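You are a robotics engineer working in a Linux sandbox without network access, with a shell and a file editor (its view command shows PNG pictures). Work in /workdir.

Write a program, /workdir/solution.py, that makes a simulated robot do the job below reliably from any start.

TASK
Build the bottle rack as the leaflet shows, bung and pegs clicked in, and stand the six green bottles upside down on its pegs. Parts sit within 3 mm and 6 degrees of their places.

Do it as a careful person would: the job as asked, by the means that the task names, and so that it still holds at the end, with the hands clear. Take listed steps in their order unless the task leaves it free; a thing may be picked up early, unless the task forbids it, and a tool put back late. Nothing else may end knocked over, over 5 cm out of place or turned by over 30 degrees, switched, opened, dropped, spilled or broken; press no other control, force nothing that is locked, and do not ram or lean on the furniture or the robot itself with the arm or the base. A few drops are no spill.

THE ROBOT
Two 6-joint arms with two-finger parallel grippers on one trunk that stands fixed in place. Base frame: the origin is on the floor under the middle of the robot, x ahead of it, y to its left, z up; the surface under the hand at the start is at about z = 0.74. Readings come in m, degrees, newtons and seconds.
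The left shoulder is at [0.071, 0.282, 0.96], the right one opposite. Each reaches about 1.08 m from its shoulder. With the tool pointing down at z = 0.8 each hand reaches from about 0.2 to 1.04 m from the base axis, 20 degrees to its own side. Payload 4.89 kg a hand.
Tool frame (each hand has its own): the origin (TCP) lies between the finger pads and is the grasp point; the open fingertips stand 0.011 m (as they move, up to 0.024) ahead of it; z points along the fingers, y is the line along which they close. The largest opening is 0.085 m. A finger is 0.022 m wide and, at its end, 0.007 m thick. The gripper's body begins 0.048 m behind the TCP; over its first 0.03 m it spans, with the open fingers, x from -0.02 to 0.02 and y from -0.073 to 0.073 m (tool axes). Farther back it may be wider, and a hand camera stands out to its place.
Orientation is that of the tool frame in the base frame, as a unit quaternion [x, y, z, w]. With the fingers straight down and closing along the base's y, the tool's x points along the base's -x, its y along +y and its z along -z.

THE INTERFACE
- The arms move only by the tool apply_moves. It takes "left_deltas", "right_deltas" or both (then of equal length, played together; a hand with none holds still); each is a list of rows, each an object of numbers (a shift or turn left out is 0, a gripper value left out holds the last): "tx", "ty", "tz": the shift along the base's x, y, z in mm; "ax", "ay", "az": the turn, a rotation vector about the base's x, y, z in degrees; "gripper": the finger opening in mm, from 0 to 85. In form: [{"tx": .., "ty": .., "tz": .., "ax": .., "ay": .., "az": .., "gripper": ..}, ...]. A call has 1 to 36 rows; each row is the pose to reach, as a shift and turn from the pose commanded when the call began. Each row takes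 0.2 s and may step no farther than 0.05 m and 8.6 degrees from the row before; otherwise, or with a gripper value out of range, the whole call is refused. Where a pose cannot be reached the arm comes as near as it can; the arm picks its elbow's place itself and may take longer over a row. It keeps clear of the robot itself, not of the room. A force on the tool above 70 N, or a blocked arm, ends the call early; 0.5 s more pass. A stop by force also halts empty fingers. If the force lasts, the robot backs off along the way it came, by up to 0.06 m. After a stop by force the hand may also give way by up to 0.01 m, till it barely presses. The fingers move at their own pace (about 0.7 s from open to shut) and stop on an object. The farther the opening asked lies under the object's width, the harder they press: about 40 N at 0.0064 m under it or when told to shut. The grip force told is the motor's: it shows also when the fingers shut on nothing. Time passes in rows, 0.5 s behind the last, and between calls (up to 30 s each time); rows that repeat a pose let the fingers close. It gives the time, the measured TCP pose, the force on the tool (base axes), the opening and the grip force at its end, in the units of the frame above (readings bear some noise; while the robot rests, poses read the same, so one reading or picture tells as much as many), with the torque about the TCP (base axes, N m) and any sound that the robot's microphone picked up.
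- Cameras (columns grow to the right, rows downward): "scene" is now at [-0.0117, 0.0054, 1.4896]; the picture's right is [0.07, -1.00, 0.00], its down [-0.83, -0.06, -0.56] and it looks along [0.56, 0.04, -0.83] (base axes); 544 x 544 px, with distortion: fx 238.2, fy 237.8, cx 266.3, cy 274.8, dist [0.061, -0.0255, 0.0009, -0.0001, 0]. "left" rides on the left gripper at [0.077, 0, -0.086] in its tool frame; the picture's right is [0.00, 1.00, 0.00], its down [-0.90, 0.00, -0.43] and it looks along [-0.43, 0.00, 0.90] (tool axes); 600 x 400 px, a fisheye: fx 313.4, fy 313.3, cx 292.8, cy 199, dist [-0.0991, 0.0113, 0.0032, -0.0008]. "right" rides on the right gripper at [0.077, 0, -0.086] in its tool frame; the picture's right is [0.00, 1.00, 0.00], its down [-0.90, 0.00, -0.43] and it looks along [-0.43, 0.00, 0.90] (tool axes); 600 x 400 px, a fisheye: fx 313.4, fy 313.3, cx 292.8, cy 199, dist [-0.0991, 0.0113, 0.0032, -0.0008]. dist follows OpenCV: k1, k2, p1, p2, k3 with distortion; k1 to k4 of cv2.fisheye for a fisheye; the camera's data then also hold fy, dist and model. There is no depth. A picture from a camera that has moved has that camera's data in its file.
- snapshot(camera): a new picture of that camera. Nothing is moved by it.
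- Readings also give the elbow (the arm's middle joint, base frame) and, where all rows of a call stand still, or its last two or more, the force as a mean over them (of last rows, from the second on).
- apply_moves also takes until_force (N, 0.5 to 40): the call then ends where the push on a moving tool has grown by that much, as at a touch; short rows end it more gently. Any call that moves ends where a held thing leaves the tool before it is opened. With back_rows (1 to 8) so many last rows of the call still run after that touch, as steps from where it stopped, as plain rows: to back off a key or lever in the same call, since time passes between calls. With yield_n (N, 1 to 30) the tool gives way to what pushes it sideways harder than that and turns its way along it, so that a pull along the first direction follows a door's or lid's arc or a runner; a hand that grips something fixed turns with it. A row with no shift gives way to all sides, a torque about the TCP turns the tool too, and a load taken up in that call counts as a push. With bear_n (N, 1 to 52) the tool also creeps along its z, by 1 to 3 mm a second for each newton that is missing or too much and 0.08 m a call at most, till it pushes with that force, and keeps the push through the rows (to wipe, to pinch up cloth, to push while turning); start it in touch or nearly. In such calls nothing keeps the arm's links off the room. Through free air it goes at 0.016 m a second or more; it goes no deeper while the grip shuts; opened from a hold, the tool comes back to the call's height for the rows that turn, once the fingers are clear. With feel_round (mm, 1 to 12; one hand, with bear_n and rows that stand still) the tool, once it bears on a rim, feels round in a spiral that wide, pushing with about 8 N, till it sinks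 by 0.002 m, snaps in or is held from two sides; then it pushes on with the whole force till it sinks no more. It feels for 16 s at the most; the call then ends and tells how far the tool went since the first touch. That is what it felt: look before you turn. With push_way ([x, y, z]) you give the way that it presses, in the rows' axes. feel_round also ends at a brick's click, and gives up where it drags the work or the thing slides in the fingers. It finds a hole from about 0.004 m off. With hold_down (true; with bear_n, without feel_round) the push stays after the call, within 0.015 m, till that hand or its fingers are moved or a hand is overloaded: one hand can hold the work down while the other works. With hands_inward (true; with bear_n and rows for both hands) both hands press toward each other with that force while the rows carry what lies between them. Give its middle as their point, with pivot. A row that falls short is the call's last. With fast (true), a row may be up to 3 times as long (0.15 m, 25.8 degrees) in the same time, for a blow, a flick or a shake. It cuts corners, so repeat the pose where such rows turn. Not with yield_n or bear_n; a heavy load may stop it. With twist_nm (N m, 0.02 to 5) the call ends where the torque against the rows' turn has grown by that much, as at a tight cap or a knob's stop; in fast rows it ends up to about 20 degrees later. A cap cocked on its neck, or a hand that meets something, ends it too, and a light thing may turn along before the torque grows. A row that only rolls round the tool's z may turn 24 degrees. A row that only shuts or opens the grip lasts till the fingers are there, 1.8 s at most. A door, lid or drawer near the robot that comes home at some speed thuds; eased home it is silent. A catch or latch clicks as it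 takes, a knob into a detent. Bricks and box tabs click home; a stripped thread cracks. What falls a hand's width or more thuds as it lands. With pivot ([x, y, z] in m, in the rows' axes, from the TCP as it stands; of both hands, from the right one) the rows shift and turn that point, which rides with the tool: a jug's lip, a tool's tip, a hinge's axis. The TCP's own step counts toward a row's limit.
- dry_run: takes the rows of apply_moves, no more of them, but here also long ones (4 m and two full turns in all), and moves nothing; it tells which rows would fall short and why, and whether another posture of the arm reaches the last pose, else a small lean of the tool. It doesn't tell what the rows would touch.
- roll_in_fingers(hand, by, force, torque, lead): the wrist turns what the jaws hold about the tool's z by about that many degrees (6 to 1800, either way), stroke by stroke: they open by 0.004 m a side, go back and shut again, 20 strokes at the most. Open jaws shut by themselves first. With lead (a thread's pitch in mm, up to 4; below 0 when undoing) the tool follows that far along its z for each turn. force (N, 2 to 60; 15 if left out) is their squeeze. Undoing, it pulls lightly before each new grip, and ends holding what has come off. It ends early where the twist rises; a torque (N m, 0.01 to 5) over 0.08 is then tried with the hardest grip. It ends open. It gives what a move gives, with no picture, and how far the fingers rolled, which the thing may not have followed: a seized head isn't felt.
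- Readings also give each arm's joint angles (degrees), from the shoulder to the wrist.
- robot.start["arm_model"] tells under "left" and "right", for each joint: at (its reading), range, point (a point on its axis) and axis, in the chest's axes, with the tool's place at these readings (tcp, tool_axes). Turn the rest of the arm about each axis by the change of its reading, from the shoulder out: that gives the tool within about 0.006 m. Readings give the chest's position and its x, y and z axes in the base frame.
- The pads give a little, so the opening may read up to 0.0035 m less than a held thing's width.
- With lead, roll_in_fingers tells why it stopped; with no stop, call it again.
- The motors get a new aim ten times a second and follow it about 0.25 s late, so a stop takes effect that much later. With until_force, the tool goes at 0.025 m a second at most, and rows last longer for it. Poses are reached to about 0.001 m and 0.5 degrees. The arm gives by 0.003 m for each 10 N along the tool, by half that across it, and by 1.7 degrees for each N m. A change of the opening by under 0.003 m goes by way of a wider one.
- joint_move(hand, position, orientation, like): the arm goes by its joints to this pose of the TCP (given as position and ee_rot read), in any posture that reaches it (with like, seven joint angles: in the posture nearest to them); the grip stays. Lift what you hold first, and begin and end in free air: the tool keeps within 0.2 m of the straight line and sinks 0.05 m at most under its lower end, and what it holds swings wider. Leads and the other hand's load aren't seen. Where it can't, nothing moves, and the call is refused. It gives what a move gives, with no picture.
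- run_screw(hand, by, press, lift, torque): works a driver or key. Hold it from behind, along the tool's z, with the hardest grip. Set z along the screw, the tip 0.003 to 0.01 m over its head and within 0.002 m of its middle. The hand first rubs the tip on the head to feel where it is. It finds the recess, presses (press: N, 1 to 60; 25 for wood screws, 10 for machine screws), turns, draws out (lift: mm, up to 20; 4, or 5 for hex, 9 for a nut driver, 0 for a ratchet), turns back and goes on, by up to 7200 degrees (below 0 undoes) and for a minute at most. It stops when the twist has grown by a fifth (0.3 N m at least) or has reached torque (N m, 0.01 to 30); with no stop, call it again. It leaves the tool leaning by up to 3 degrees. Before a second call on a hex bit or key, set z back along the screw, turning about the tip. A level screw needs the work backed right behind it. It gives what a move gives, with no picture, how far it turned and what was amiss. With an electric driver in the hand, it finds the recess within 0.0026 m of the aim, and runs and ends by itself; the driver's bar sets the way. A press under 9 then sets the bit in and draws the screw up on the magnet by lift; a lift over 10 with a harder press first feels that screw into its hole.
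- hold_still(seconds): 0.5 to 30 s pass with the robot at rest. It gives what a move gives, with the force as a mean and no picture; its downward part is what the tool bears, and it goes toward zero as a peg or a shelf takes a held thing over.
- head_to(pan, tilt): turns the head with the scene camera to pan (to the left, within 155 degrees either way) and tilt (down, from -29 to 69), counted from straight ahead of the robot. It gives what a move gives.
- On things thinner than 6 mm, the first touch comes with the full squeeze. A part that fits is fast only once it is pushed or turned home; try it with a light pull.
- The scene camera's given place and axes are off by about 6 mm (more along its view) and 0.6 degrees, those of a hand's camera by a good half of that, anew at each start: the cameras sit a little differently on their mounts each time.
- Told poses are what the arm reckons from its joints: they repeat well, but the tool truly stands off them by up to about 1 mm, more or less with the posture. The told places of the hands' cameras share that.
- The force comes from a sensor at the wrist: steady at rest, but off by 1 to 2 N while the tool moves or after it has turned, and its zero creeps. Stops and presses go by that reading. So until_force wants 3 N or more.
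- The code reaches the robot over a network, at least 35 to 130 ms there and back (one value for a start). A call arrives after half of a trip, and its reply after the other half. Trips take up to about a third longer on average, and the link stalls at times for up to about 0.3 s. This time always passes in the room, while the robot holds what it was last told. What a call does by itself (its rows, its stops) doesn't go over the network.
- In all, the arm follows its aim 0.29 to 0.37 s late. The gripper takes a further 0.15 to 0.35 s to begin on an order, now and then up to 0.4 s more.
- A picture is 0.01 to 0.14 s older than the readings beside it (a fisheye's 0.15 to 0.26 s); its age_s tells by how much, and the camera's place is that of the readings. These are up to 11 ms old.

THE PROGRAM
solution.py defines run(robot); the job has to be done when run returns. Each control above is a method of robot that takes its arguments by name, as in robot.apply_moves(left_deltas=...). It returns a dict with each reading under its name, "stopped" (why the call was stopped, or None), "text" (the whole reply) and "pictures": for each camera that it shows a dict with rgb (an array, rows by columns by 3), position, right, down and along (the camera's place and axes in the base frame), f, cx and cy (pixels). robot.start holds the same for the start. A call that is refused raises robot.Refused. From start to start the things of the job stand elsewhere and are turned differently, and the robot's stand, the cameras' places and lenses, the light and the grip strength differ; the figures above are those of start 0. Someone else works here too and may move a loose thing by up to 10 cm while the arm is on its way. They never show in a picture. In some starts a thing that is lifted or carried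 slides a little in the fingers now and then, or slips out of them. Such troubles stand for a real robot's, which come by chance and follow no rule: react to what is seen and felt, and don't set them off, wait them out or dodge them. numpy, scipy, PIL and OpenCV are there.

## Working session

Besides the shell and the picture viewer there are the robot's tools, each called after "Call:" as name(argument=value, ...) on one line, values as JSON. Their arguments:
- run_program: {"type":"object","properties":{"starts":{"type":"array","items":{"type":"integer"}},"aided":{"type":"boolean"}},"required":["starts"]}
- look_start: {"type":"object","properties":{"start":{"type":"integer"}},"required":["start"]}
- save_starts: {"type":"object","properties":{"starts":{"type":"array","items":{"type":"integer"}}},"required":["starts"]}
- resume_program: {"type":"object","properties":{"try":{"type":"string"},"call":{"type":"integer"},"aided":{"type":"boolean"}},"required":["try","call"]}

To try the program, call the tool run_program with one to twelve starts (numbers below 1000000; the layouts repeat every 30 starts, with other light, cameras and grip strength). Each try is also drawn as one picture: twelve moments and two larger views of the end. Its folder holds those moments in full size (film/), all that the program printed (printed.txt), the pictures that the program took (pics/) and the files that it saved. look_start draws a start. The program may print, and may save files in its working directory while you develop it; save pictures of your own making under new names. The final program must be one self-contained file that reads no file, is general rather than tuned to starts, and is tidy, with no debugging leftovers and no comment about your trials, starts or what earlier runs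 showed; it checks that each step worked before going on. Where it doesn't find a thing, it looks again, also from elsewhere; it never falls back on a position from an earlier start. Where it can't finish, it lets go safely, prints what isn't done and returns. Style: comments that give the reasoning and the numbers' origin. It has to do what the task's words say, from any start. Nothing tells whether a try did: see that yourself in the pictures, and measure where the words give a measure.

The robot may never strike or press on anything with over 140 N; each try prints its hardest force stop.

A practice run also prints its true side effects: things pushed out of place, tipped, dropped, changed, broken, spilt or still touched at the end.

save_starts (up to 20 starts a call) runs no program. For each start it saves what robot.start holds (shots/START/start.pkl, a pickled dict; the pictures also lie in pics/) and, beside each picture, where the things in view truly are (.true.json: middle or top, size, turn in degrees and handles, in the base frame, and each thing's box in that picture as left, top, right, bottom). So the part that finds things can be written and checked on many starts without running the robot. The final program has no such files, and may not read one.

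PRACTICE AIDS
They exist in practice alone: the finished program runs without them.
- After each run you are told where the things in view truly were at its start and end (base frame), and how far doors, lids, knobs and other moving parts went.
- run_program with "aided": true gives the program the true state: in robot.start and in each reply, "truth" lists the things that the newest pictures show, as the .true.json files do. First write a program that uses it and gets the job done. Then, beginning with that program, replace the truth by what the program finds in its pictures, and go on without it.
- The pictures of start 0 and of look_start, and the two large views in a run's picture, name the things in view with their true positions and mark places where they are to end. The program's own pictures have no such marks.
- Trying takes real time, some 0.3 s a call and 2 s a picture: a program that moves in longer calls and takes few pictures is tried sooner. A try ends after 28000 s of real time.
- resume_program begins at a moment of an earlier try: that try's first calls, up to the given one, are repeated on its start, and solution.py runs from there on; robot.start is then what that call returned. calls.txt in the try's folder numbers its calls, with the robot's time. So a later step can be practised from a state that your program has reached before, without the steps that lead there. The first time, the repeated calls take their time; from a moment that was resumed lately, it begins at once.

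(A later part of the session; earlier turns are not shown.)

```bash
cd /workdir && cat src/c_vision.py
```

```text
# Seeing


def ramp(values, low, high):
    return np.clip((values - low) / (high - low), 0, 1)


def sample(image, pixels):
    """Bilinear lookup at a rows-by-columns array of pixel places; zero outside the picture."""
    return cv2.remap(image, pixels.astype(np.float32), None, cv2.INTER_LINEAR)


class View:
    """One picture of a hand's camera, with its place and the cue maps derived from it."""

    def __init__(self, picture, tcp, tool_axes, gap):
        self.tool = tcp, tool_axes
        self.origin = np.array(picture["position"])
        self.axes = np.array([picture[name] for name in ("right", "down", "along")]).T
        self.told = tool_axes.T @ (self.origin - tcp), tool_axes.T @ self.axes
        self.focal = np.array([picture["f"], picture["fy"]])
        self.centre = np.array([picture["cx"], picture["cy"]])
        self.distortion = np.r_[np.array(picture["dist"])[::-1], 1.0]
        self.hand = [tcp + piece @ tool_axes.T for piece in hand_pieces(gap)]
        # Ratios of colours do not change with exposure; the 12 keeps the grain out of black.
        self.image = cv2.GaussianBlur(np.float32(picture["rgb"]), (0, 0), 0.7) + 12
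        red, green, blue = np.log(self.image).transpose(2, 0, 1)
        # Warm or cool light leaves this measure alone: glass has 0.45, pegs -0.45, all else within 0.1 of zero.
        greenness = green - (red + blue) / 2
        # This one it shifts, so the table's blue is told halfway between the brightest parts and the bluest.
        blueness = blue - red
        divide = (np.median(blueness[green >= np.percentile(green, 90)]) + np.percentile(blueness, 92)) / 2
        # Counting blueness as brightness sets the black bung off from the table as well as from a tray.
        # From close by, the bung and its shadow span up to 80 pixels.
        darkness = cv2.morphologyEx(blue + blueness, cv2.MORPH_BLACKHAT, np.ones((81, 81), np.uint8))
        self.cues = {"red": ramp(-greenness, 0.12, 0.35),
                     "green": ramp(np.minimum(greenness, green - blue), 0.1, 0.25),
                     "blue": np.float32(blueness > divide),
                     "dark": ramp(darkness, 0.5, 1.0) * ramp(np.maximum(red, green) - blue, 0.5, 0.3)}

    def calibrate(self, pads):
        """Place the camera so that the pads, which seem to stand as given in the tool frame, stand true."""
        (tcp, tool_axes), (origin, axes) = self.tool, self.told
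        self.origin = tcp + tool_axes @ pads.axes.T @ (origin - pads.foot)
        self.axes = tool_axes @ pads.axes.T @ axes

    def project(self, points):
        local = (points - self.origin) @ self.axes
        radius = np.hypot(local[..., 0], local[..., 1]) + 1e-9
        angle = np.minimum(np.arctan2(radius, local[..., 2]), 1.5)
        scale = angle * np.polyval(self.distortion, angle ** 2) / radius
        return self.centre + self.focal * local[..., :2] * scale[..., None]

    def faces(self, thing):
        return unit(thing.middle - self.origin) @ self.axes[:, 2] > 0.4

    def rim(self, piece):
        """Points on a convex piece's outline, some four pixels apart, and their outward normals."""
        rays = piece - self.origin
        ahead = unit(rays.mean(0))
        across = unit(np.cross(self.axes[:, 1], ahead))
        flat = rays @ np.c_[across, np.cross(ahead, across)] / np.maximum(rays @ ahead, 1e-3)[:, None]
        corners = piece[cv2.convexHull(np.float32(flat), returnPoints=False)[:, 0]]
        sides = np.roll(corners, -1, 0) - corners
        normals = np.cross(sides, corners - self.origin)
        sizes = np.linalg.norm(normals, axis=1) + 1e-12
        ends = np.r_[0, np.cumsum(self.focal[0] * sizes / ((corners + sides / 2 - self.origin) ** 2).sum(1))]
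        count = int(np.clip(ends[-1] / 4, 16, 400))
        place = np.interp((np.arange(count) + 0.5) * ends[-1] / count, ends, np.arange(len(ends)))
        side = place.astype(int)
        return corners[side] + (place - side)[:, None] * sides[side], (normals / sizes[:, None])[side]

    def cover(self, pieces):
        mask = np.zeros(self.image.shape[:2], np.float32)
        for piece in pieces:
            cv2.fillPoly(mask, [np.int32(self.project(self.rim(piece)[0]) * 16)], 1.0, shift=4)
        return mask

    def silhouette(self, things):
        return self.cover([piece for thing in things if self.faces(thing) for piece in thing.pieces()])

    def clear(self, things):
        """Where the picture shows something other than the lens's border, the hand and these things."""
        lens = np.zeros(self.image.shape[:2], np.float32)
        cv2.circle(lens, tuple(int(c) for c in self.centre), int(0.98 * self.focal[0]), 1.0, -1)
        free = lens * (1 - self.cover(self.hand)) * (1 - self.silhouette(things))
        return cv2.erode(free, np.ones((5, 5), np.uint8), borderValue=0)

    def clear_for(self, thing, others):
        """Where nothing hides the thing or, being of its kind, blends with it."""
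        def in_the_way(other):
            if other.kind not in ROUND:
                return other.foot[2] > thing.foot[2] + 0.008
            nearer = np.linalg.norm(other.middle - self.origin) < np.linalg.norm(thing.middle - self.origin)
            return nearer or other.kind is thing.kind or thing.kind not in ROUND
        return self.clear(filter(in_the_way, others))

    def colour_in(self, thing, clear):
        """How many of the thing's pixels show its colour, and how many are in sight."""
        inside = self.silhouette([thing]) * clear
        return np.array([(inside * self.cues[thing.kind.cue]).sum(), inside.sum()])

    def lacks(self, thing, others):
        """Whether a bung, peg or bottle is plainly not where it is believed to be."""
        clear = self.clear_for(thing, others)
        coloured, in_sight = self.colour_in(thing, clear)
        return sample(clear, self.project(thing.spheres()[None, :, :3])).mean() > 0.5 and coloured < 0.35 * in_sight

    def edges(self, thing, clear, reach):
        """For each visible point of the thing's outline: its place, its normal, a pixel's size there, how
        much the picture looks like that outline at each pixel step along the normal, whether it is a
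        telltale, and its share of the whole outline."""
        rims = [self.rim(piece) for piece in thing.pieces()]
        points, normals = (np.vstack(part) for part in zip(*rims))
        # Any two parallel edges look like a rail; only its studs tell or, if they are hidden, its ends.
        studs, ends = np.arange(len(points)) >= len(rims[0][0]), np.abs(normals @ thing.axes[:, 0]) > 0.3
        telltale = (studs if studs.any() else ends) & (thing.kind is RAIL)
        pixel = np.linalg.norm(points - self.origin, axis=1) / self.focal[0]
        steps = np.arange(-reach - 8, reach + 9)
        pixels = self.project(points[:, None] + steps[:, None] * (normals * pixel[:, None])[:, None])
        cue, colour = thing.kind.cue, sample(self.image, pixels)
        rise = np.gradient(colour, axis=1) / (colour.mean((1, 2), keepdims=True) + 1)
        # The divisors are the relative change per pixel that counts as half an edge; grain makes 0.01.
        if cue == "dark":
            contrast = np.maximum(rise[..., 2], 0) / 0.14
        elif cue == "light":
            contrast = np.maximum(-rise[..., 0], 0) / 0.07
        else:
            contrast = np.abs(rise).max(2) / 0.05
        response = contrast ** 2 / (1 + contrast ** 2)
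        # Thinning puts a strong edge, which saturates over several pixels, at its steepest place.
        steepest = ndimage.maximum_filter1d(contrast, 3, axis=1)
        response *= (contrast / (steepest + 1e-6)) ** 3
        if cue == "plain":
            # A rail's top is featureless, so an edge that lies beyond another belongs to its shadow.
            passed = np.maximum.accumulate(response * (contrast >= steepest), axis=1)
            response[~studs, 2:] *= 1 - passed[~studs, :-2]
        elif cue in ("red", "green"):
            # Glass mirrors its surroundings where the view grazes it, so other edges count too, but less.
            fading = ramp(-np.gradient(sample(self.cues[cue], pixels), axis=1), 0.05, 0.4)
            response = np.maximum(fading, response * (0.6 if cue == "green" else 0.35))
        free = sample(clear, pixels)
        outer = np.ones(len(points), bool)
        if thing.kind in ROUND:
            outer = sample(self.silhouette([thing]), pixels)[:, steps == 2].ravel() < 0.5
        shown = outer & (free[:, steps == 0].ravel() > 0.5)
        parts = points, normals, pixel, (response * free)[:, 8:-8], telltale, outer / max(outer.sum(), 1)
        return [part[shown] for part in parts]


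def fit(guess, views, spread, others=(), blur=4.0, pivot=None, frame=np.eye(3)):
    """Move a thing's model until its outline lies on the pictures' edges. The spread says how far
    the guess may be off: mm along and degrees about the frame's axes. Edges attract from about blur
    pixels at first, and from one pixel in the end. The result tells how many whole outlines were in
    sight (seen), and how well edges and colour agree with them (match, 0 to 1)."""
    pivot = guess.middle if pivot is None else pivot
    scale = np.r_[np.array(spread[:3]) / 1000, np.radians(spread[3:])]
    views = [view for view in views if view.faces(guess)]
    clears = [view.clear_for(guess, others) for view in views]
    change, thing = np.zeros(7), Thing(guess.kind, guess.foot, guess.axes)
    if not views:
        return thing
    for width in np.geomspace(blur, 1.0, 4).tolist() + [1.0]:
        reach = int(2.5 * width + 2)
        steps = np.arange(-reach, reach + 1)
        found = [view.edges(thing, clear, reach) for view, clear in zip(views, clears)]
        points, normals, pixel, response, telltale, share = (np.concatenate(part) for part in zip(*found))
        # The seventh unknown lets the outline swell by half a pixel or so, as glare and blur make it do.
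        slope = np.c_[np.c_[normals @ frame, np.cross(points - pivot, normals) @ frame] * scale / pixel[:, None],
                      np.full(len(points), 0.5)]
        offset = slope[:, :6] @ change[:6]
        for _ in range(5):
            pull = response * np.exp(-0.5 * ((steps - (slope @ change - offset)[:, None]) / width) ** 2)
            total = pull.sum(1) + 1e-9
            # Each point is good to half a pixel, but eight neighbours err alike and count as one.
            weight = total / (total + 0.5) / (8 * 0.5 ** 2 * width)
            change = np.linalg.solve(np.eye(7) + slope.T * weight @ slope,
                                     slope.T @ (weight * (pull @ steps / total + offset)))
        turn = Rotation.from_rotvec(frame @ (change[3:6] * scale[3:])).as_matrix()
        thing = guess.carried(pivot + frame @ (change[:3] * scale[:3]) - turn @ pivot, turn)
    on_edge = ramp(pull.max(1), 0.1, 0.4)
    thing.seen, thing.match = float(share.sum()), float(on_edge[~telltale].sum() / max((~telltale).sum(), 8))
    if telltale.any():
        thing.match *= min(1.0, 0.3 + float(on_edge[telltale].mean()))
    if guess.kind.cue in views[0].cues:
        coloured, in_sight = sum(view.colour_in(thing, clear) for view, clear in zip(views, clears))
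        thing.match *= float(coloured / (in_sight + 1))
    return thing


def best_fit(guesses, *arguments, lead=0.03, **options):
    """The best of several fits; the first guess is the likeliest, so the others must match better by the lead."""
    fits = [fit(guess, *arguments, **options) for guess in guesses]
    return max(fits, key=lambda thing: thing.match + lead * (thing is fits[0]))


def refit(thing, view, others):
    """Measure anew where a thing stands on what it rests on; it is found from about 10 mm off. A rail
    needs a large lead, because the pan's ribs stand 5 mm beyond its ends and match them about as well."""
    turn = 0 if thing.kind in ROUND and not 20 < thing.tilt < 160 else 6 if thing.kind in ROUND else 1
    guesses = [Thing(thing.kind, thing.foot + about("z", thing.yaw) @ (x, y, 0), thing.axes)
               for x, y in [(0, 0)] + [(x, y) for x in (0.004, -0.004) for y in (0.004, -0.004)]]
    blur, lead = {RAIL: (2.5, 0.13), PAN: (2.5, 0.03)}.get(thing.kind, (5, 0.03))
    return best_fit(guesses, [view], (3, 3, 0, 0, 0, turn), others, blur, lead=lead)


def seeming_pads(views):
    """Where one hand's open pads seem to be in the tool frame. The camera sits some 4 mm off its told
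    place, while the pads' true place is known, so this is the camera's calibration."""
    views = [copy.copy(view) for view in views]
    for view in views:
        (view.origin, view.axes), view.hand = view.told, hand_pieces(0.085)[2:]
    guesses = [Thing(PADS, (0, y, z)) for y in (0, -0.004, 0.004) for z in (0, -0.006, 0.006)]
    return best_fit(guesses, views, (4, 4, 4, 0.2, 0.2, 0.2), blur=6)


def trued_pads(pads, views, pan, others):
    """That calibration refined, if three pictures show the whole pan. The pads are too near to tell a turn of the
    camera from a shift, but half a degree of it makes the pan seem to stand 2 mm elsewhere from each side."""
    seen = [refit(pan, view, others) for view in views]
    if sum(one.certain and one.seen > 0.7 for one in seen) < 3:
        return pads
    places, slopes = [one.foot for one in seen], []
    for view in views:
        (tcp, axes), ray = view.tool, pan.foot - view.origin
        swings = np.cross(axes.T, pan.foot - tcp)
        slopes.append((swings - np.outer(swings[:, 2] / ray[2], ray)).T)
    offsets, slope = np.ravel(places - np.mean(places, 0)), np.vstack(slopes - np.mean(slopes, 0))
    # Least squares, damped by a place's error, 0.3 mm, over the likely turn, 0.35 degrees.
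    turn = np.linalg.solve(slope.T @ slope + 0.05 ** 2 * np.eye(3), slope.T @ offsets)
    trued = copy.copy(pads)
    if np.abs(offsets - slope @ turn).max() < 0.0008:
        trued.axes = Rotation.from_rotvec(turn).as_matrix() @ pads.axes
    return trued


def rest(thing, views, others):
    """Put a thing on the table or on a tray's or the pan's floor, by the colour round it, or on a rail that it
    stands over. Parallax tells a height to 2 % of the distance; what is higher than that rests on something else."""
    reach = thing.kind.radius + 0.007
    ring = np.array([thing.middle + about("z", yaw) @ (reach, 0, 0) for yaw in range(0, 360, 15)])
    if thing.kind is RAIL:
        ring = thing.at([(x, y, 0) for x in np.linspace(-0.12, 0.12, 12) for y in (reach, -reach)])
    ring[:, 2] = TABLE_Z
    votes, voters = poll(views, "blue", ring[None], [thing] + [other for other in others if other.kind in ROUND])
    floor = TABLE_Z + FLOOR * (votes.sum() < 0.4 * voters.sum())
    for rail in others:
        over = all(abs((thing.middle - rail.foot) @ rail.axes)[:2] < (0.13, 0.022))
        if over and rail.kind is RAIL and rail.tilt < 1 and (thing.kind is BUNG or thing.tilt < 1):
            floor = rail.foot[2] + PEG_SEAT_Z
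    if thing.lowest - floor < 0.02 * min(np.linalg.norm(view.origin - thing.middle) for view in views):
        thing.foot = thing.foot + UP * (floor - thing.lowest)
    return thing


def grid(area, step, height):
    """Points over the area (x0, y0, x1, y1) at a height above the table."""
    x, y = np.meshgrid(np.arange(area[0], area[2], step), np.arange(area[1], area[3], step), indexing="ij")
    return np.float32(np.dstack([x, y, np.full_like(x, TABLE_Z + height)]))


def poll(views, cue, points, hiding):
    """In how many pictures each point shows the cue, and in how many it is in sight."""
    votes, voters = 0, 0
    for view in views:
        clear, pixels = view.clear(hiding), view.project(points.reshape(-1, *points.shape[-2:]))
        votes, voters = votes + sample(view.cues[cue] * clear, pixels), voters + sample(clear, pixels)
    return votes.reshape(points.shape[:-1]), voters.reshape(points.shape[:-1])


def vote(*question):
    """The share of the pictures, counted as two at least, in which each point shows the cue."""
    votes, voters = poll(*question)
    return votes / (np.maximum(voters, 2) + 0.2)


def bare_table(views, things):
    """Points on the table, 0.03 m apart, that are over 0.04 m from its edge and from all that stands on it.
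    The floor and the robot have blue patches too, so only the largest blue area counts."""
    points = grid(REACH, 0.01, 0)
    areas = ndimage.label(ndimage.binary_erosion(vote(views, "blue", points, things) > 0.4))[0]
    room = ndimage.distance_transform_edt(areas == 1 + np.bincount(areas.ravel(), minlength=2)[1:].argmax(), 0.01)
    return points[::3, ::3][room[::3, ::3] > 0.03]


def overlaps(thing, others, share=0.0):
    """Whether more than this share of a thing lies within others that it could be mistaken for."""
    rivals = spheres_of(other for other in others if other.kind is thing.kind or {other.kind, thing.kind} <= set(ROUND))
    depth = 0.008 if thing.kind in ROUND else 0.003
    return np.mean([clearance(sphere[None], rivals) < -depth for sphere in thing.spheres()]) > share


def peaks(score, size, least, count):
    """Up to count cells of a map, best first, that exceed the least score and top a square of this size."""
    cells = np.argwhere((score == ndimage.maximum_filter(score, size)) & (score > least))
    return sorted(map(tuple, cells), key=lambda cell: -score[cell])[:count]


def flat_guesses(kind, views, area, others, roll=0):
    """The likeliest places of a flat thing that lies with this roll. The pictures' edges are laid on a map
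    of the table, as unit complex numbers at twice their angle so that contrast does not matter, and the
    thing's outline is slid over that map at each yaw."""
    model = Thing(kind, np.zeros(3), about("x", roll))
    model = model.put_on(np.zeros(3)) if roll else model
    step, edge_height = 0.0025, model.pieces()[0][:, 2].min()
    points = grid(area, step, edge_height + FLOOR * (kind is RAIL))
    edges, voters = 0, 0
    for view in views:
        pixels = view.project(points)
        clear = sample(view.clear([other for other in others if other.kind in ROUND]), pixels)
        clear = cv2.erode(clear, np.ones((7, 7), np.uint8))
        logs = cv2.GaussianBlur(sample(np.log(view.image), pixels), (0, 0), 0.8)
        doubled = ((np.gradient(logs, axis=0) + 1j * np.gradient(logs, axis=1)) ** 2).mean(2)
        edges, voters = edges + clear * doubled / (np.abs(doubled) + 0.04 ** 2), voters + clear
    edges = edges / np.maximum(voters, 1.5)
    half = int(np.linalg.norm(kind.points[:, :2], axis=1).max() / step) + 3
    score, best_yaw = np.zeros(edges.shape), np.zeros(edges.shape)
    # The leaflet faces its reader; the others look alike after half a turn.
    for yaw in range(-45, 46, 2) if kind is LEAFLET else range(-90, 90, 2):
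        drawing = np.zeros((2 * half + 1, 2 * half + 1), np.uint8)
        for number, piece in enumerate(model.pieces()):
            hull = cv2.convexHull(np.int32(((piece @ about("z", yaw).T)[:, 1::-1] / step + half) * 16))
            cv2.fillConvexPoly(drawing, hull, 0 if number else 255, cv2.LINE_AA, shift=4)
        drawing = cv2.GaussianBlur(np.float32(drawing), (0, 0), 0.7)
        outline = (np.gradient(drawing, axis=0) + 1j * np.gradient(drawing, axis=1)) ** 2
        outline /= np.abs(outline).sum()
        agreement = sum(cv2.filter2D(np.float32(part(edges)), -1, np.float32(part(outline)),
                                     borderType=cv2.BORDER_CONSTANT) for part in (np.real, np.imag))
        best_yaw[agreement > score] = yaw
        score = np.maximum(score, agreement)
    return [model.carried(points[cell] - UP * edge_height, about("z", best_yaw[cell]))
            for cell in peaks(score, int(kind.radius / step / 2) + 1, 0.1, 6 if kind is PAN else 20)]


def fit_aslant(rail, views, others):
    """Fit a rail that may have come to lie on a rim or on another thing."""
    for rises, blur in (((0.004, 0.012, 0.020), 5), ((0,), 2.5)):
        guesses = [Thing(RAIL, rail.foot + UP * rise, rail.axes) for rise in rises]
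        rail = best_fit(guesses, views, (6, 6, 6, 10, 4, 3), others, blur=blur, frame=rail.axes)
    return rail


def find_flat(kind, views, area, others, count):
    """Up to count pans, rails or leaflets besides the others."""
    spread = {PAN: (5, 5, 0, 0, 0, 2), RAIL: (4, 4, 2, 0, 0, 2), LEAFLET: (10, 20, 0, 0, 1, 3)}[kind]
    level = sorted((fit(guess, views, spread, others, blur=2.5 if kind is RAIL else 4)
                    for guess in flat_guesses(kind, views, area, others)), key=lambda thing: -thing.match)
    found = []

    def free(things, share):
        return [thing for thing in things if not overlaps(thing, others + found, share)]

    while len(found) < count:
        best = next((thing for thing in free(level, 0) if thing.seen > 1), Thing(kind, np.zeros(3)))
        if kind is RAIL and best.lowest > TABLE_Z + FLOOR + 0.002:
            # With one edge up on a rib it looks much as if it floated level. The tilt is measured to 4 degrees.
            aslant = fit_aslant(best, views, others)
            best = aslant if aslant.tilt > 6 and aslant.match > best.match - 0.02 else best
        for roll in (0, 180, 90, -90) if kind is RAIL else ():
            if not best.certain:
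                # A guess lies at the floor's height, so it cuts into a rail that the true one lies across.
                guesses = free(flat_guesses(kind, views, area, others, roll) if roll else level, 0.6)[:5]
                for thing in free([fit_aslant(guess, views, others) for guess in guesses], 0.15):
                    # Without its studs in full view, a rail is easily mimicked by the rims of the trays.
                    if thing.seen > 1 and thing.match > best.match + 0.05 and (thing.certain or not roll):
                        best = thing
        if not best.convincing:
            break
        found.append(best)
    return found


def fit_fallen(kind, cloud, views, others):
    """Fit a thing that may lie in any way within a cloud of points. Tried are: upright, along the cloud's
    longest extent, and level along that of its low part, since a few pictures leave a cloud too tall."""
    low = cloud[cloud[:, 2] < cloud[:, 2].min() + kind.radius]
    lies = [(cloud, UP)]
    if kind is BUNG:
        # It is as wide as it is long. It lies on its flange and plug, on its flange and knob, or on its knob.
        lies += [(low, about("ZY", [yaw, tilt])[:, 2]) for yaw in range(0, 360, 45) for tilt in (50, 108)]
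        lies += [(cloud, -UP)]
    else:
        for part, weights in ((cloud, 1), (low, (1, 1, 0))):
            longest = np.linalg.svd((part - part.mean(0)) * weights, full_matrices=False)[2][0]
            lies += [(part, longest), (part, -longest)]
    spread = (10, 10, 10, 15, 15, 15)
    guesses = [Thing(kind, part.mean(0) - way * 0.42 * kind.height, axes_along(way)) for part, way in lies]
    thing = best_fit([fit(guess, views, spread, others, blur=8) for guess in guesses], views, spread, others)
    thing.axes = axes_along(UP if thing.tilt < 8 else thing.axes[:, 2])
    return thing


def find_round(kind, views, area, others, count):
    """Up to count bungs, pegs or bottles besides the others, standing or fallen. Points in space that
    show the thing's colour in all pictures suggest where to try its model."""
    step = kind.radius / 3
    levels = np.array([grid(area, step, z) for z in np.linspace(FLOOR + step, kind.height + 0.01, 7)])
    found = []
    while len(found) < count:
        known, candidates = others + found, []
        # The leaflet is left out with the known things, as its drawings have the real things' colours.
        votes = vote(views, kind.cue, levels, [other for other in known if other.kind not in (PAN, RAIL)])
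        column = ndimage.gaussian_filter(votes.mean(0), 1)
        if kind is BUNG:
            # Shadows are dark too, but not so compact.
            column -= ndimage.gaussian_filter(column, 4)
        uprights = {cell: fit(Thing(kind, np.r_[levels[0][cell][:2], TABLE_Z + FLOOR / 2]), views, (8, 8, 5, 0, 0, 0),
                              known) for cell in peaks(column, 9, 0.06, 10)}
        for (i, j), thing in sorted(uprights.items(), key=lambda item: -item[1].match):
            labels = ndimage.label(votes > 0.75 * votes[:, i, j].max())[0]
            near = np.linalg.norm(levels[..., :2] - levels[0, i, j, :2], axis=3) < kind.height
            cloud = levels[near & (labels == labels[:, i, j].max())]
            if thing.match < kind.least_match + 0.3 and len(cloud) > 3:
                fallen = fit_fallen(kind, cloud, views, known)
                thing = fallen if fallen.match > thing.match + 0.08 else thing
            if thing.convincing and thing.seen > 1 and not overlaps(thing, known):
                candidates.append(thing)
                if thing.certain:
                    break
        if not candidates:
            break
        found.append(max(candidates, key=lambda thing: thing.match))
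    return found


def find(kind, views, area, others, count=1):
    found = (find_round if kind in ROUND else find_flat)(kind, views, area, others, count)
    return [thing if kind in (PAN, LEAFLET) else rest(thing, views, others) for thing in found]


def drain_of(pan):
    return Thing(DRAIN, pan.at(DRAIN_AT))
```

```bash
cd /workdir && cat src/e_arm.py src/f_bench.py
```

```text
# Moving

# What a hand holds: the thing, where it sits in the tool frame, and the opening that it keeps.
Load = namedtuple("Load", "thing held gap")


class Arm:
    """One arm: its kinematics, its camera, and moves given as poses in the base frame."""

    def __init__(self, robot, name):
        self.robot, self.name = robot, name
        self.side = 1 if name == "left" else -1
        model = robot.start["arm_model"][name]
        point, lateral = np.array(model["point"]), np.array(model["axis"][1])
        self.base = point[0] + robot.start["chest position"]
        self.upper, self.fore = (np.linalg.norm(np.cross(point[b] - point[a], lateral)) for a, b in ((1, 3), (3, 4)))
        self.wrist_link = abs((point[6] - point[5]) @ model["axis"][5])
        self.wrist_offset = abs((point[6] - point[0]) @ lateral)
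        self.tool_length = (model["tcp"] - point[5]) @ np.array(model["tool_axes"][2])
        self.pads = Thing(PADS, np.zeros(3))
        self.load = None
        self.makeshift = False      # the load is held in a way that only serves to set it down
        self.clicked = False
        self.blocked = []           # poses that a tray's rim, the robot's own body or the like has barred
        self.way_back = []          # from the latest such stop to where that move began
        self.read(robot.start)
        self.commanded = self.position, self.axes
        self.pose = pose_of(self.position, self.axes)

    def read(self, reply):
        self.position = np.array(reply[self.name + "_position"])
        self.axes = Rotation.from_quat(reply[self.name + "_ee_rot"]).as_matrix()
        self.gap = reply[self.name + "_finger_gap"]
        self.pull = -reply.get(self.name + "_mean force", reply[self.name + "_wrist_force"])[2]
        self.clicked |= "snap" in str(reply.get("heard"))
        if self.load:
            self.load.thing.become(self.load.held.carried(self.position, self.axes))

    def grip(self, thing, width):
        """Shut the fingers on a thing. They centre it, and their pads give by up to 3.5 mm. The bung measures
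        12 to 26 mm however it is caught, and is small enough to be set down unseen in a better place."""
        self.fingers(0)
        if not width - 0.004 < self.gap < width + 0.003:
            if not (thing.kind is BUNG and 0.011 < self.gap < 0.027):
                raise Setback("the %s hand missed a %s" % (self.name, thing.kind.name))
            self.makeshift = True
        self.load = Load(thing, thing.relative_to(self.position, self.axes), self.gap)
        self.load.held.foot[1] = 0

    def measure_load(self, view, others):
        """See how a load that hangs from the hand has slid or swung in the fingers."""
        thing, frame = self.load.thing, about("z", self.pose[3])
        if thing.kind is BUNG:
            return      # black between black fingers, it shows too little of its outline
        guesses = [Thing(thing.kind, thing.foot - UP * slide, thing.axes).turned(
            frame @ about("y", swing) @ frame.T, self.position) for slide in (0, 0.006) for swing in (0, -5, 5)]
        spread = {RAIL: (1, 0.3, 2, 0, 0.7, 0.1), PEG: (0.7, 0.3, 3, 0.3, 1, 0),
                  BOTTLE: (1.5, 0.4, 4, 0.7, 2, 0.3)}[thing.kind]
        seen = best_fit(guesses, [view], spread, others, blur=6, pivot=self.position, frame=frame)
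        # The fingers vouch for it, so less of a match will do: its like may stand right behind it.
        if seen.match > thing.kind.least_match / 2:
            self.load = self.load._replace(held=seen.relative_to(self.position, self.axes))
            thing.become(seen)

    def has_lost_load(self, reported=False):
        if not self.load or not (reported or self.gap < self.load.gap / 2):
            return False
        self.load.thing.lost, self.load = True, None
        return True

    def besides_load(self, things):
        return [thing for thing in things if not (self.load and thing is self.load.thing)]

    def look(self):
        view = View(self.robot.snapshot(camera=self.name)["pictures"][self.name], self.position, self.axes, self.gap)
        view.calibrate(self.pads)
        return view

    def calibrate(self, pads, views):
        self.pads = pads
        for view in views:
            view.calibrate(pads)

    def posture(self, pose):
        """Closed-form inverse kinematics, elbow up: how much reach is left, whether the joints
        allow the pose, and spheres round the wrist and the end of the forearm."""
        axes = axes_of(pose)
        wrist = pose[:3] - self.tool_length * axes[:, 2] - self.base
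        radius = max(np.hypot(wrist[0], wrist[1]), self.wrist_offset)
        heading = np.arctan2(wrist[1], wrist[0]) + self.side * np.arcsin(self.wrist_offset / radius)
        ahead = np.array([np.cos(heading), np.sin(heading), 0.0])
        inward = self.side * np.array([ahead[1], -ahead[0], 0.0])
        pitch = np.arctan2(-axes[:, 2] @ ahead, -axes[2, 2])
        link = np.cos(pitch) * ahead - np.sin(pitch) * UP
        roll = np.arctan2(link @ axes[:, 1], -link @ axes[:, 0])
        knee = wrist - self.wrist_link * link
        span = np.hypot(knee @ ahead, knee[2])
        elbow = np.arccos(np.clip((span ** 2 - self.upper ** 2 - self.fore ** 2)
                                  / (2 * self.upper * self.fore), -1, 1))
        forearm = np.arctan2(knee @ ahead, knee[2]) + np.arctan2(
            self.upper * np.sin(elbow), self.fore + self.upper * np.cos(elbow))
        # The joints' ranges less a margin; a tool square to the arm's plane is a singularity.
        allowed = (np.degrees(elbow) < 155 and -55 < np.degrees(forearm - pitch) < 262
                   and abs(axes[:, 2] @ inward) < 0.97 and abs(np.degrees(roll)) < 165 and radius > 0.22)
        end = knee - self.wrist_offset * inward
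        back = -np.sin(forearm) * ahead - np.cos(forearm) * UP
        centres = [wrist, knee, knee - 0.02 * link, (knee + end) / 2, end, end + 0.08 * back, end + 0.16 * back]
        spheres = np.c_[self.base + np.array(centres), np.full(len(centres), 0.048)]
        return self.upper + self.fore - span, allowed, spheres

    def reaches(self, pose):
        spare, allowed, _ = self.posture(pose)
        return allowed and spare >= 0.005

    def spheres(self, pose, gaps, load=None):
        local = np.vstack([hand_spheres(gap) for gap in np.ravel(gaps)] + ([load.held.spheres()] if load else []))
        return np.vstack([np.c_[pose[:3] + local[:, :3] @ axes_of(pose).T, local[:, 3]], self.posture(pose)[2]])

    def choose(self, options, gaps, rise, things):
        """Of (cost, pose) options, the best that can be come down to by the rise without touching the things at
        any of the gaps, or None. A quarter turn away from a relaxed wrist costs 1, and so does each 5 mm of
        room less than 25 mm; for the fingers, whose place is known better, each 1 mm less than 5 mm.
        Being like a pose that was blocked costs more than all of that."""
        obstacles, best = spheres_of(self.besides_load(things)), (np.inf, None)
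        for cost, pose in sorted(options, key=lambda option: option[0]):
            heading = heading_of(pose[:3] - self.base)
            pose = pose_at(pose[:3], heading + wrap(pose[3] - heading), *pose[4:])
            cost += abs(pose[3] - heading / 2) / 90
            cost += 12 * sum(apart(pose, other) < 0.03 and abs(pose[3] - other[3]) < 35 for other in self.blocked)
            if cost < best[0] and self.reaches(pose) and self.reaches(shifted(pose, UP * rise)):
                body = self.spheres(pose, gaps)
                bulk = body[body[:, 3] > 0.01]
                # All but the fingers must stay above the trays' rims, which are lower than the pan's.
                room = min(clearance(bulk, obstacles), (bulk[:, 2] - bulk[:, 3]).min() - TABLE_Z - PAN.height)
                least = min(room, clearance(body, obstacles))
                cost += max(0, 0.025 - room) / 0.005 + max(0, 0.005 - least) / 0.001
                if least > 0.001 and cost < best[0]:
                    best = cost, pose
        return best[1]

    @staticmethod
    def line(start, end, step=0.045):
        """Poses from start to end, in steps that one row may take (0.05 m and 8.6 degrees)."""
        probes = [axes_of(pose) for pose in np.linspace(start, end, 7)]
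        arc = 6 * max(angle_between(a, b) for a, b in zip(probes, probes[1:]))
        rows = int(max(1, np.ceil(np.linalg.norm(end[:3] - start[:3]) / step), np.ceil(arc / 8.0)))
        return list(np.linspace(start, end, rows + 1)[1:])

    def play(self, poses, gap=None, settle=0, **options):
        """Run through poses and stand still for settle rows. Returns True if a touch that was asked for ended it."""
        start, poses = self.pose, list(poses) + [poses[-1]] * settle
        if angle_between(axes_of(poses[0]), self.commanded[1]) > 8.5:
            poses.insert(0, self.pose)
        for first in range(0, len(poses), 36):
            part, rows = poses[first:first + 36], []
            for pose in part:
                turn = Rotation.from_matrix(axes_of(pose) @ self.commanded[1].T).as_rotvec(degrees=True)
                values = np.r_[(pose[:3] - self.commanded[0]) * 1000, turn]
                rows.append(dict(zip(("tx", "ty", "tz", "ax", "ay", "az"), values.tolist())))
            if gap is not None and first == 0:
                rows[0]["gripper"] = float(np.clip(gap * 1000, 0, 85))
            reply = self.robot.apply_moves(**{self.name + "_deltas": rows}, **options)
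            self.read(reply)
            stopped, short = reply["stopped"] or "", "out of reach" in reply["text"]
            if stopped or short or "bear_n" in options:
                # Rows count from the commanded pose, which the robot resets in these cases.
                self.pose = min([self.pose] + part, key=lambda pose: angle_between(axes_of(pose), self.axes))
                self.take_measured_pose()
            else:
                self.pose, self.commanded = part[-1], (part[-1][:3], axes_of(part[-1]))
            if self.has_lost_load("left the tool" in stopped):
                raise Setback("the %s hand's load slipped out" % self.name)
            if "as was asked" in stopped:
                return True
            if stopped or (short and np.linalg.norm(self.position - part[-1][:3]) > 0.01):
                reached = np.linalg.norm(np.array(poses)[:, :3] - self.position, axis=1).argmin()
                self.blocked.append(poses[-1])
                self.way_back = poses[:reached][::-1] + [start]
                raise Setback(stopped or "the %s arm fell short" % self.name)
        return False

    def back_off(self):
        way_back, self.way_back = self.way_back, []
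        if way_back:
            self.play(self.line(self.pose, way_back[0]) + way_back[1:])

    def take_measured_pose(self):
        self.pose = np.r_[self.position, self.pose[3:]]
        self.commanded = self.position, self.axes

    def move(self, pose, step=0.035, **options):
        return self.play(self.line(self.pose, pose, step), **options)

    def lift(self, height, **options):
        self.move(shifted(self.pose, UP * height), 0.015, **options)

    def move_exactly(self, pose, **options):
        """Move through free air, and take out what earlier stops have left of an offset."""
        for _ in range(2):
            self.move(pose, 0.02, settle=2, **options)
            if np.linalg.norm(self.position - pose[:3]) < 0.0006 and angle_between(axes_of(pose), self.axes) < 0.4:
                break
            self.take_measured_pose()

    def lower(self, pose, force):
        """Go gently toward a pose until something resists. Returns by how much the hand stays above it."""
        for _ in range(4):
            height = self.position[2]
            touched = self.move(pose, 0.005, settle=1, until_force=force)
            # A glancing touch ends the call as well, so only a stop without headway counts.
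            if not touched or height - self.position[2] < 0.003 or self.position[2] - pose[2] < 0.002:
                break
        return self.position[2] - pose[2]

    def fingers(self, gap):
        self.play([self.pose], gap=gap, settle=1)

    def release(self, gap):
        self.load = None
        self.fingers(gap)
        self.take_measured_pose()

    def within_reach(self, pose):
        """The pose, drawn in if it is too far, or pushed out if the elbow would fold beyond 155 degrees."""
        inward = unit((self.base - pose[:3]) * [1, 1, 0])
        for _ in range(8):
            spare = self.posture(pose)[0]
            if 0.004 <= spare <= 0.637:
                break
            pose = shifted(pose, (np.clip(spare, 0.005, 0.63) - spare) * inward)
        return pose

    def travel(self, goal, things, gap=None, lowest=0.0):
        """Go up, across and down, at the least height that clears the things well, and come to rest."""
        start, things = self.pose, self.besides_load(things)
        across = [start] + self.line(start, goal, 0.04)
        obstacles, loose = spheres_of(things), spheres_of(thing for thing in things if thing.kind is not LEAFLET)
        # Loose things may have been shifted by up to 0.1 m since they were seen, so a long way allows
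        # for that. With a load it allows for less, as what is carried low does not fall far.
        slack = min(0.03 if self.load else 0.1, apart(start, goal) / 2)
        lowest, best = max(lowest, min(start[2], goal[2])), (-np.inf, None)
        for height in np.arange(lowest, max(1.22, lowest + 0.01), 0.015):
            level = [self.within_reach(shifted(pose, UP * max(0, height - pose[2]))) for pose in across]
            body = np.vstack([self.spheres(pose, max(self.gap, gap or 0), self.load) for pose in level])
            room = min(clearance(body, obstacles), clearance(body, loose, slack),
                       (body[:, 2] - body[:, 3]).min() - TABLE_Z - 0.01)
            if room > best[0] + 0.002:
                best = room, level
            if room > 0.015:
                break
        poses = []
        for a, b in zip([start] + best[1], best[1] + [goal]):
            if not np.allclose(a, b):
                poses += self.line(a, b)
        self.play(poses or [goal], gap=gap, settle=2)
        self.take_measured_pose()


# Keeping track of what is where

# What there is to find. Things with a colour of their own come first, as they hide parts of the others.
COUNTS = {BOTTLE: 6, PEG: 6, PAN: 1, LEAFLET: 1, RAIL: 2, BUNG: 1}
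SAFE_Z = 1.11                         # the fingers pass 0.08 m over the leaflet, which is the tallest thing
# Places from which every part of the table is seen at least twice; each hand ends out of the other's way.
SURVEY = {"left": ((0.72, 0.35), (0.47, 0.15), (0.42, 0.5)),
          "right": ((0.72, -0.2), (0.72, -0.45), (0.47, -0.1), (0.42, -0.5))}


class Seat:
    """A place in the rack, given on the thing in another seat, and the thing that is known to be in it."""

    def __init__(self, kind, base=None, offset=(0, 0, 0), axes=np.eye(3)):
        self.kind, self.base, self.local = kind, base, Thing(kind, offset, axes)
        self.thing = None

    def wanted(self):
        return self.local.carried(self.base.thing.foot, self.base.thing.axes)

    def holds(self, thing):
        """Whether a thing is in this seat. A rail between its ribs and a bottle round its peg have some
        1 mm of play and are off by 8 mm or more otherwise, which leaves room for the errors of measuring."""
        if thing is None or thing.kind is not self.kind or self.base.thing is None:
            return False
        ends = [(0.13, 0, 0), (-0.13, 0, 0)] if self.kind is RAIL else [UP * self.kind.height * 0.7]
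        off = cdist(thing.at(ends), self.wanted().at(ends)).min(1).max()
        return off < (0.008 if self.kind is BOTTLE else 0.004) and abs(thing.tilt - self.local.tilt) < 9


class Bench:
    """What is believed to stand where, and the looking that keeps it true."""

    def __init__(self, arms):
        self.arms, self.things, self.surveys = arms, [], 0
        self.homes = []             # the loose things as they were first seen
        self.bare = []              # points on the table that are well clear of trays and edges
        self.mirages = []           # finds that a close look has refuted
        self.doubted = []           # things, as they stood when a close picture failed to show them
        self.hemmed = []            # things for which room is being made
        self.snagged = []           # things, as they stood when something else came up with them
        self.pan = Seat(PAN)
        rails = [Seat(RAIL, self.pan, offset) for offset in RAIL_SEATS]
        pegs = [[Seat(PEG, rail, (x, 0, PEG_SEAT_Z)) for x in STUDS] for rail in rails]
        bottles = [[Seat(BOTTLE, peg, UP * (BOTTLE_SEAT_Z + BOTTLE.height), about("x", 180)) for peg in row]
                   for row in pegs]
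        self.steps = {"the bung": [Seat(BUNG, self.pan, BUNG_SEAT)],
                      "the first rail": rails[:1], "the second rail": rails[1:],
                      "the first row of pegs": pegs[0], "the second row of pegs": pegs[1],
                      "the first row of bottles": bottles[0], "the second row of bottles": bottles[1]}
        self.seats = [seat for step in self.steps.values() for seat in step]

    def besides(self, thing):
        return [other for other in self.things if other is not thing]

    def loose(self):
        fixed = [seat.thing for seat in self.seats] + [arm.load.thing for arm in self.arms if arm.load]
        return [thing for thing in self.things if thing not in fixed]

    def missing(self):
        counts = {kind: count - sum(thing.kind is kind for thing in self.things) for kind, count in COUNTS.items()}
        return {kind: count for kind, count in counts.items() if count}

    def is_stuck(self, thing):
        return sum(overlaps(thing, [other]) for other in self.snagged) > 1

    def next_seats(self):
        """The empty seats of the first step that is not done, leaving out what a stuck thing makes impossible."""
        spent = [seat.kind for seat in self.seats if seat.thing] + [t.kind for t in self.loose() if self.is_stuck(t)]
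        steps = [[seat for seat in step if seat.base.thing and not seat.thing] for step in self.steps.values()
                 if spent.count(step[0].kind) < COUNTS[step[0].kind]]
        return next(filter(None, steps), [])

    def resting_places(self, thing):
        """(cost, place) options to put a thing down: upright where one of its kind has stood, on bare table, or
        where the rails have lain, in a tray that it cannot roll out of. There it may also be left in another way,
        to be taken anew. A bottle, being wider than a rail, goes between the two rails' places."""
        kind, others = thing.kind, spheres_of(self.besides(thing))
        places = [(0, home) for home in self.homes if home.kind is kind and home.tilt < 1]
        spots = [[home.at((x, 0, 0)) for x in (0, 0.06, -0.06)] for home in self.homes
                 if home.kind is RAIL and (kind is not BOTTLE or home.lowest > TABLE_Z + FLOOR / 2)]
        if kind is RAIL:
            places += [(36, Thing(RAIL, home.foot, home.axes @ about("x", 180)).put_on(home.foot))
                       for _, home in places]
        else:
            places += [(4, Thing(kind, spot)) for spot in sorted(self.bare, key=lambda at: apart(at, thing.foot))[:30]]
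            # Lying, it points to the middle of the arms' reach, as the hand that stands it up leans that way.
            places += [(tilt / 5, Thing(kind, spot, about("ZY", [180 * (spot[0] > 0.6) + turn, tilt])).put_on(spot))
                       for spot in (np.mean(spots, 0) if spots and kind is BOTTLE else np.reshape(spots, (-1, 3)))
                       for tilt in {BUNG: (0,), PEG: (0, 98), BOTTLE: (0, 90, 180)}[kind]
                       for turn in ((30, -30) if tilt % 180 else (0,))]
        # The open hand needs 0.075 m to either side of what it takes.
        rooms = [(cost, place, clearance(place.spheres(), others)) for cost, place in places
                 if clearance(place.spheres(), spheres_of(self.hemmed)) > 0.08]
        ample = 0.14 if kind is BUNG else 0.07      # the bung may topple and then need a leaning hand
        return [(cost + max(0, ample - room) / 0.01 + 5 * apart(place.foot, thing.foot), place)
                for cost, place, room in rooms if room > 0.005]

    def update(self, thing, measured):
        """Take a new measure of a thing; what is seated on it goes along."""
        thing.become(measured)
        for seat in self.seats:
            if seat.thing and seat.base.thing is thing:
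                self.update(seat.thing, seat.wanted())

    def make_way_for(self, worker=None, goal=None):
        """Take the other hands aside, and farther if the worker is or comes near. A load stays over the table."""
        for arm in self.arms:
            x, y, slant = (self.pan.thing.foot[0], 0.4, arm.pose[4]) if arm.load else (0.42, 0.5, 0)
            aside = arm.within_reach(pose_at((x, arm.side * y, SAFE_Z), 0, slant))
            if worker and not arm.load:
                body = np.vstack([worker.spheres(pose, 0) for pose in (worker.pose, goal) if pose is not None])
                if min(apart(aside, sphere) for sphere in body) < 0.2:
                    aside = shifted(aside, (-0.16, arm.side * 0.08, 0.05))
            if arm is not worker and np.linalg.norm(arm.position - aside[:3]) > 0.01:
                arm.travel(aside, self.things)

    def survey(self):
        """Look over the whole table with both hands, from other places each time."""
        ahead, yaw = ((0, 0), (0.1, 40), (-0.06, -40))[self.surveys % 3]
        views = []
        for arm in self.arms:
            if self.surveys:
                self.make_way_for(arm)
            own = []
            for x, y in SURVEY[arm.name]:
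                arm.travel(arm.within_reach(pose_at((x + ahead, y, SAFE_Z), yaw)), self.things, 0.085, SAFE_Z)
                own.append(arm.look())
            if not arm.pads.convincing:
                arm.calibrate(max(arm.pads, seeming_pads(own), key=lambda pads: pads.convincing), own)
            views += own
        self.review(views, REACH)
        self.surveys += 1
        self.bare = bare_table(views, self.things)
        self.homes += [copy.copy(thing) for thing in self.loose() if not overlaps(thing, self.homes)
                       and sum(home.kind is thing.kind for home in self.homes) < COUNTS[thing.kind]]

    def look_round(self, point, distance):
        """Pictures of a place from three sides, taken with a free hand from this far if there is room."""
        arm = min(self.arms, key=lambda arm: (bool(arm.load), apart(arm.position, point)))
        point, views = np.r_[point[:2], TABLE_Z], []
        for side in (-60, 0, 60):
            aims = [pose_at(point, heading_of(point - arm.base) + side * share, slant)
                    for share in (1, 0.6, 1.4) for slant in (-10, 0, 10, 20, 30)]
            options = [(abs(aim[4]) / 10 + abs(aim[3] - aims[0][3]) / 8 + 30 * more,
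                        shifted(aim, -axes_of(aim) @ (CAMERA_AT + CAMERA_ALONG * (distance + more))))
                       for aim in aims for more in (0, 0.04, 0.08, 0.12, 0.16)]
            pose = arm.choose(options, 0.085, 0, self.things)
            if pose is not None:
                self.make_way_for(arm, pose)
                arm.travel(pose, self.things, 0.085)
                views.append(arm.look())
        if self.pan.thing:
            arm.calibrate(trued_pads(arm.pads, views, self.pan.thing, self.besides(self.pan.thing)), views)
        return views

    def inspect(self, point):
        """Review what is round a place, and the whole table if something stays missing.
        From 0.36 m a picture takes in the whole pan, at about 1 mm a pixel."""
        views = self.look_round(point, 0.36)
        if len(views) > 1:
            self.review(views, square(point, 0.3))
        if self.missing() and not any(arm.load for arm in self.arms):
            self.survey()
        if self.missing():
            self.mirages.clear()

    def examine(self, thing):
        """Find a small thing anew from close by, to tell how it lies and on what."""
        views, thing.tumbled = self.look_round(thing.middle, 0.2), False
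        if len(views) > 1:
            others = self.besides(thing)
            found = find(thing.kind, views, square(thing.middle, thing.kind.height + 0.03), others)
            if found:
                thing.become(found[0])
            elif self.doubt(thing) or all(view.lacks(thing, others) for view in views):
                self.things.remove(thing)
                self.mirages.append(thing)
                raise Setback("a close look shows no %s where one was seen" % thing.kind.name)

    def doubt(self, thing):
        """Whether it counts that a close picture fails to show a thing. It does not if the thing has since been
        seen anew in that place, for then it was hidden by the hand's shadow or by a neighbour."""
        first = not overlaps(thing, self.doubted)
        self.doubted.append(copy.copy(thing))
        return first

    def review(self, views, area):
        """Bring the beliefs in line with pictures of an area: drop what is not there, find what is missing."""
        loose = self.loose()
        for thing in sorted(self.things, key=lambda thing: (thing.kind in ROUND, thing.kind is RAIL)):
            within = all(area[:2] < thing.foot[:2]) and all(thing.foot[:2] < area[2:])
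            if within and thing.kind is not LEAFLET and (thing in loose or thing.kind is RAIL):
                seen = fit(thing, views, (3, 3, 0, 0, 0, 1), self.besides(thing), 2.5 if thing.kind is RAIL else 4)
                if seen.seen > 1 and seen.certain and thing.tilt < 1:
                    self.update(thing, seen)
                elif thing.kind is PAN:
                    self.follow_pan(seen, views)
                elif seen.seen > 1.3 and thing in loose:
                    self.things.remove(thing)
        self.review_bottles_on_pegs(views)
        for kind, count in self.missing().items():
            # An open drain is as dark as the bung, and must not be taken for it.
            drains = [fit(drain_of(pan), views, (2, 2, 0, 0, 0, 0)) for pan in self.things if pan.kind is PAN]
            decoys = self.mirages + [drain for drain in drains if drain.certain or not self.surveys]
            for thing in find(kind, views, area, self.things + decoys, count):
                thing.tumbled = thing.tilt > 1 or self.surveys > 0
                self.things.append(self.take_pan(thing, views) if kind is PAN else thing)
        for seat in self.seats:
            if seat.thing is None and seat.kind in (RAIL, BOTTLE):
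                seat.thing = next(filter(seat.holds, self.loose()), None)

    def review_bottles_on_pegs(self, views):
        """See that the bottles on the rack are still there, and whether a missing one has dropped onto a peg."""
        for seat in self.seats:
            if seat.kind is BOTTLE and seat.thing:
                if sum(view.lacks(seat.thing, self.besides(seat.thing)) for view in views) > 1:
                    self.things.remove(seat.thing)
                    seat.thing = None
            elif seat.kind is BOTTLE and seat.base.thing and BOTTLE in self.missing():
                seen = fit(seat.wanted(), views, (2, 2, 0, 1, 1, 0), self.besides(seat.base.thing))
                if seen.seen > 0.5 and seen.convincing:
                    seat.thing = seat.wanted()
                    self.things.append(seat.thing)

    def take_pan(self, found, views):
        """Turn the pan's x toward its drain, which its outline does not tell."""
        ways = [Thing(PAN, found.foot, found.axes @ about("z", turn)) for turn in (0, 180)]
        self.pan.thing = max(ways, key=lambda way: fit(drain_of(way), views, (2, 2, 0, 0, 0, 0), self.things).match)
        return self.pan.thing

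    def follow_pan(self, in_place, views):
        """A pan that fits badly in its place is partly covered, or has been shifted; a tray farther off is not it."""
        pan = self.pan.thing
        found = find(PAN, views, square(pan.foot, 0.3), self.besides(pan))
        best = max([in_place] + [other for other in found if apart(other.foot, pan.foot) < 0.15],
                   key=lambda other: other.match)
        if best.convincing and best.seen > 1:
            self.update(pan, Thing(PAN, best.foot, about("z", pan.yaw + wrap(best.yaw - pan.yaw, 180))))

    def confirm(self, target, view):
        """Measure the target, if any, anew in a close picture, and see that the things round it are still there."""
        gone = [thing for thing in self.loose() if thing.kind in ROUND and thing is not target
                and apart(thing.foot, view.tool[0]) < 0.3 and view.lacks(thing, self.besides(thing))]
        if target:
            seen = refit(target, view, self.besides(target))
            if seen.seen > 0.25 and seen.convincing:
                self.update(target, seen)
            elif seen.seen > 0.25:
                gone.insert(0, target)
        gone = list(filter(self.doubt, gone))
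        if gone:
            raise Setback("a %s is not where it was seen" % gone[0].kind.name)
```

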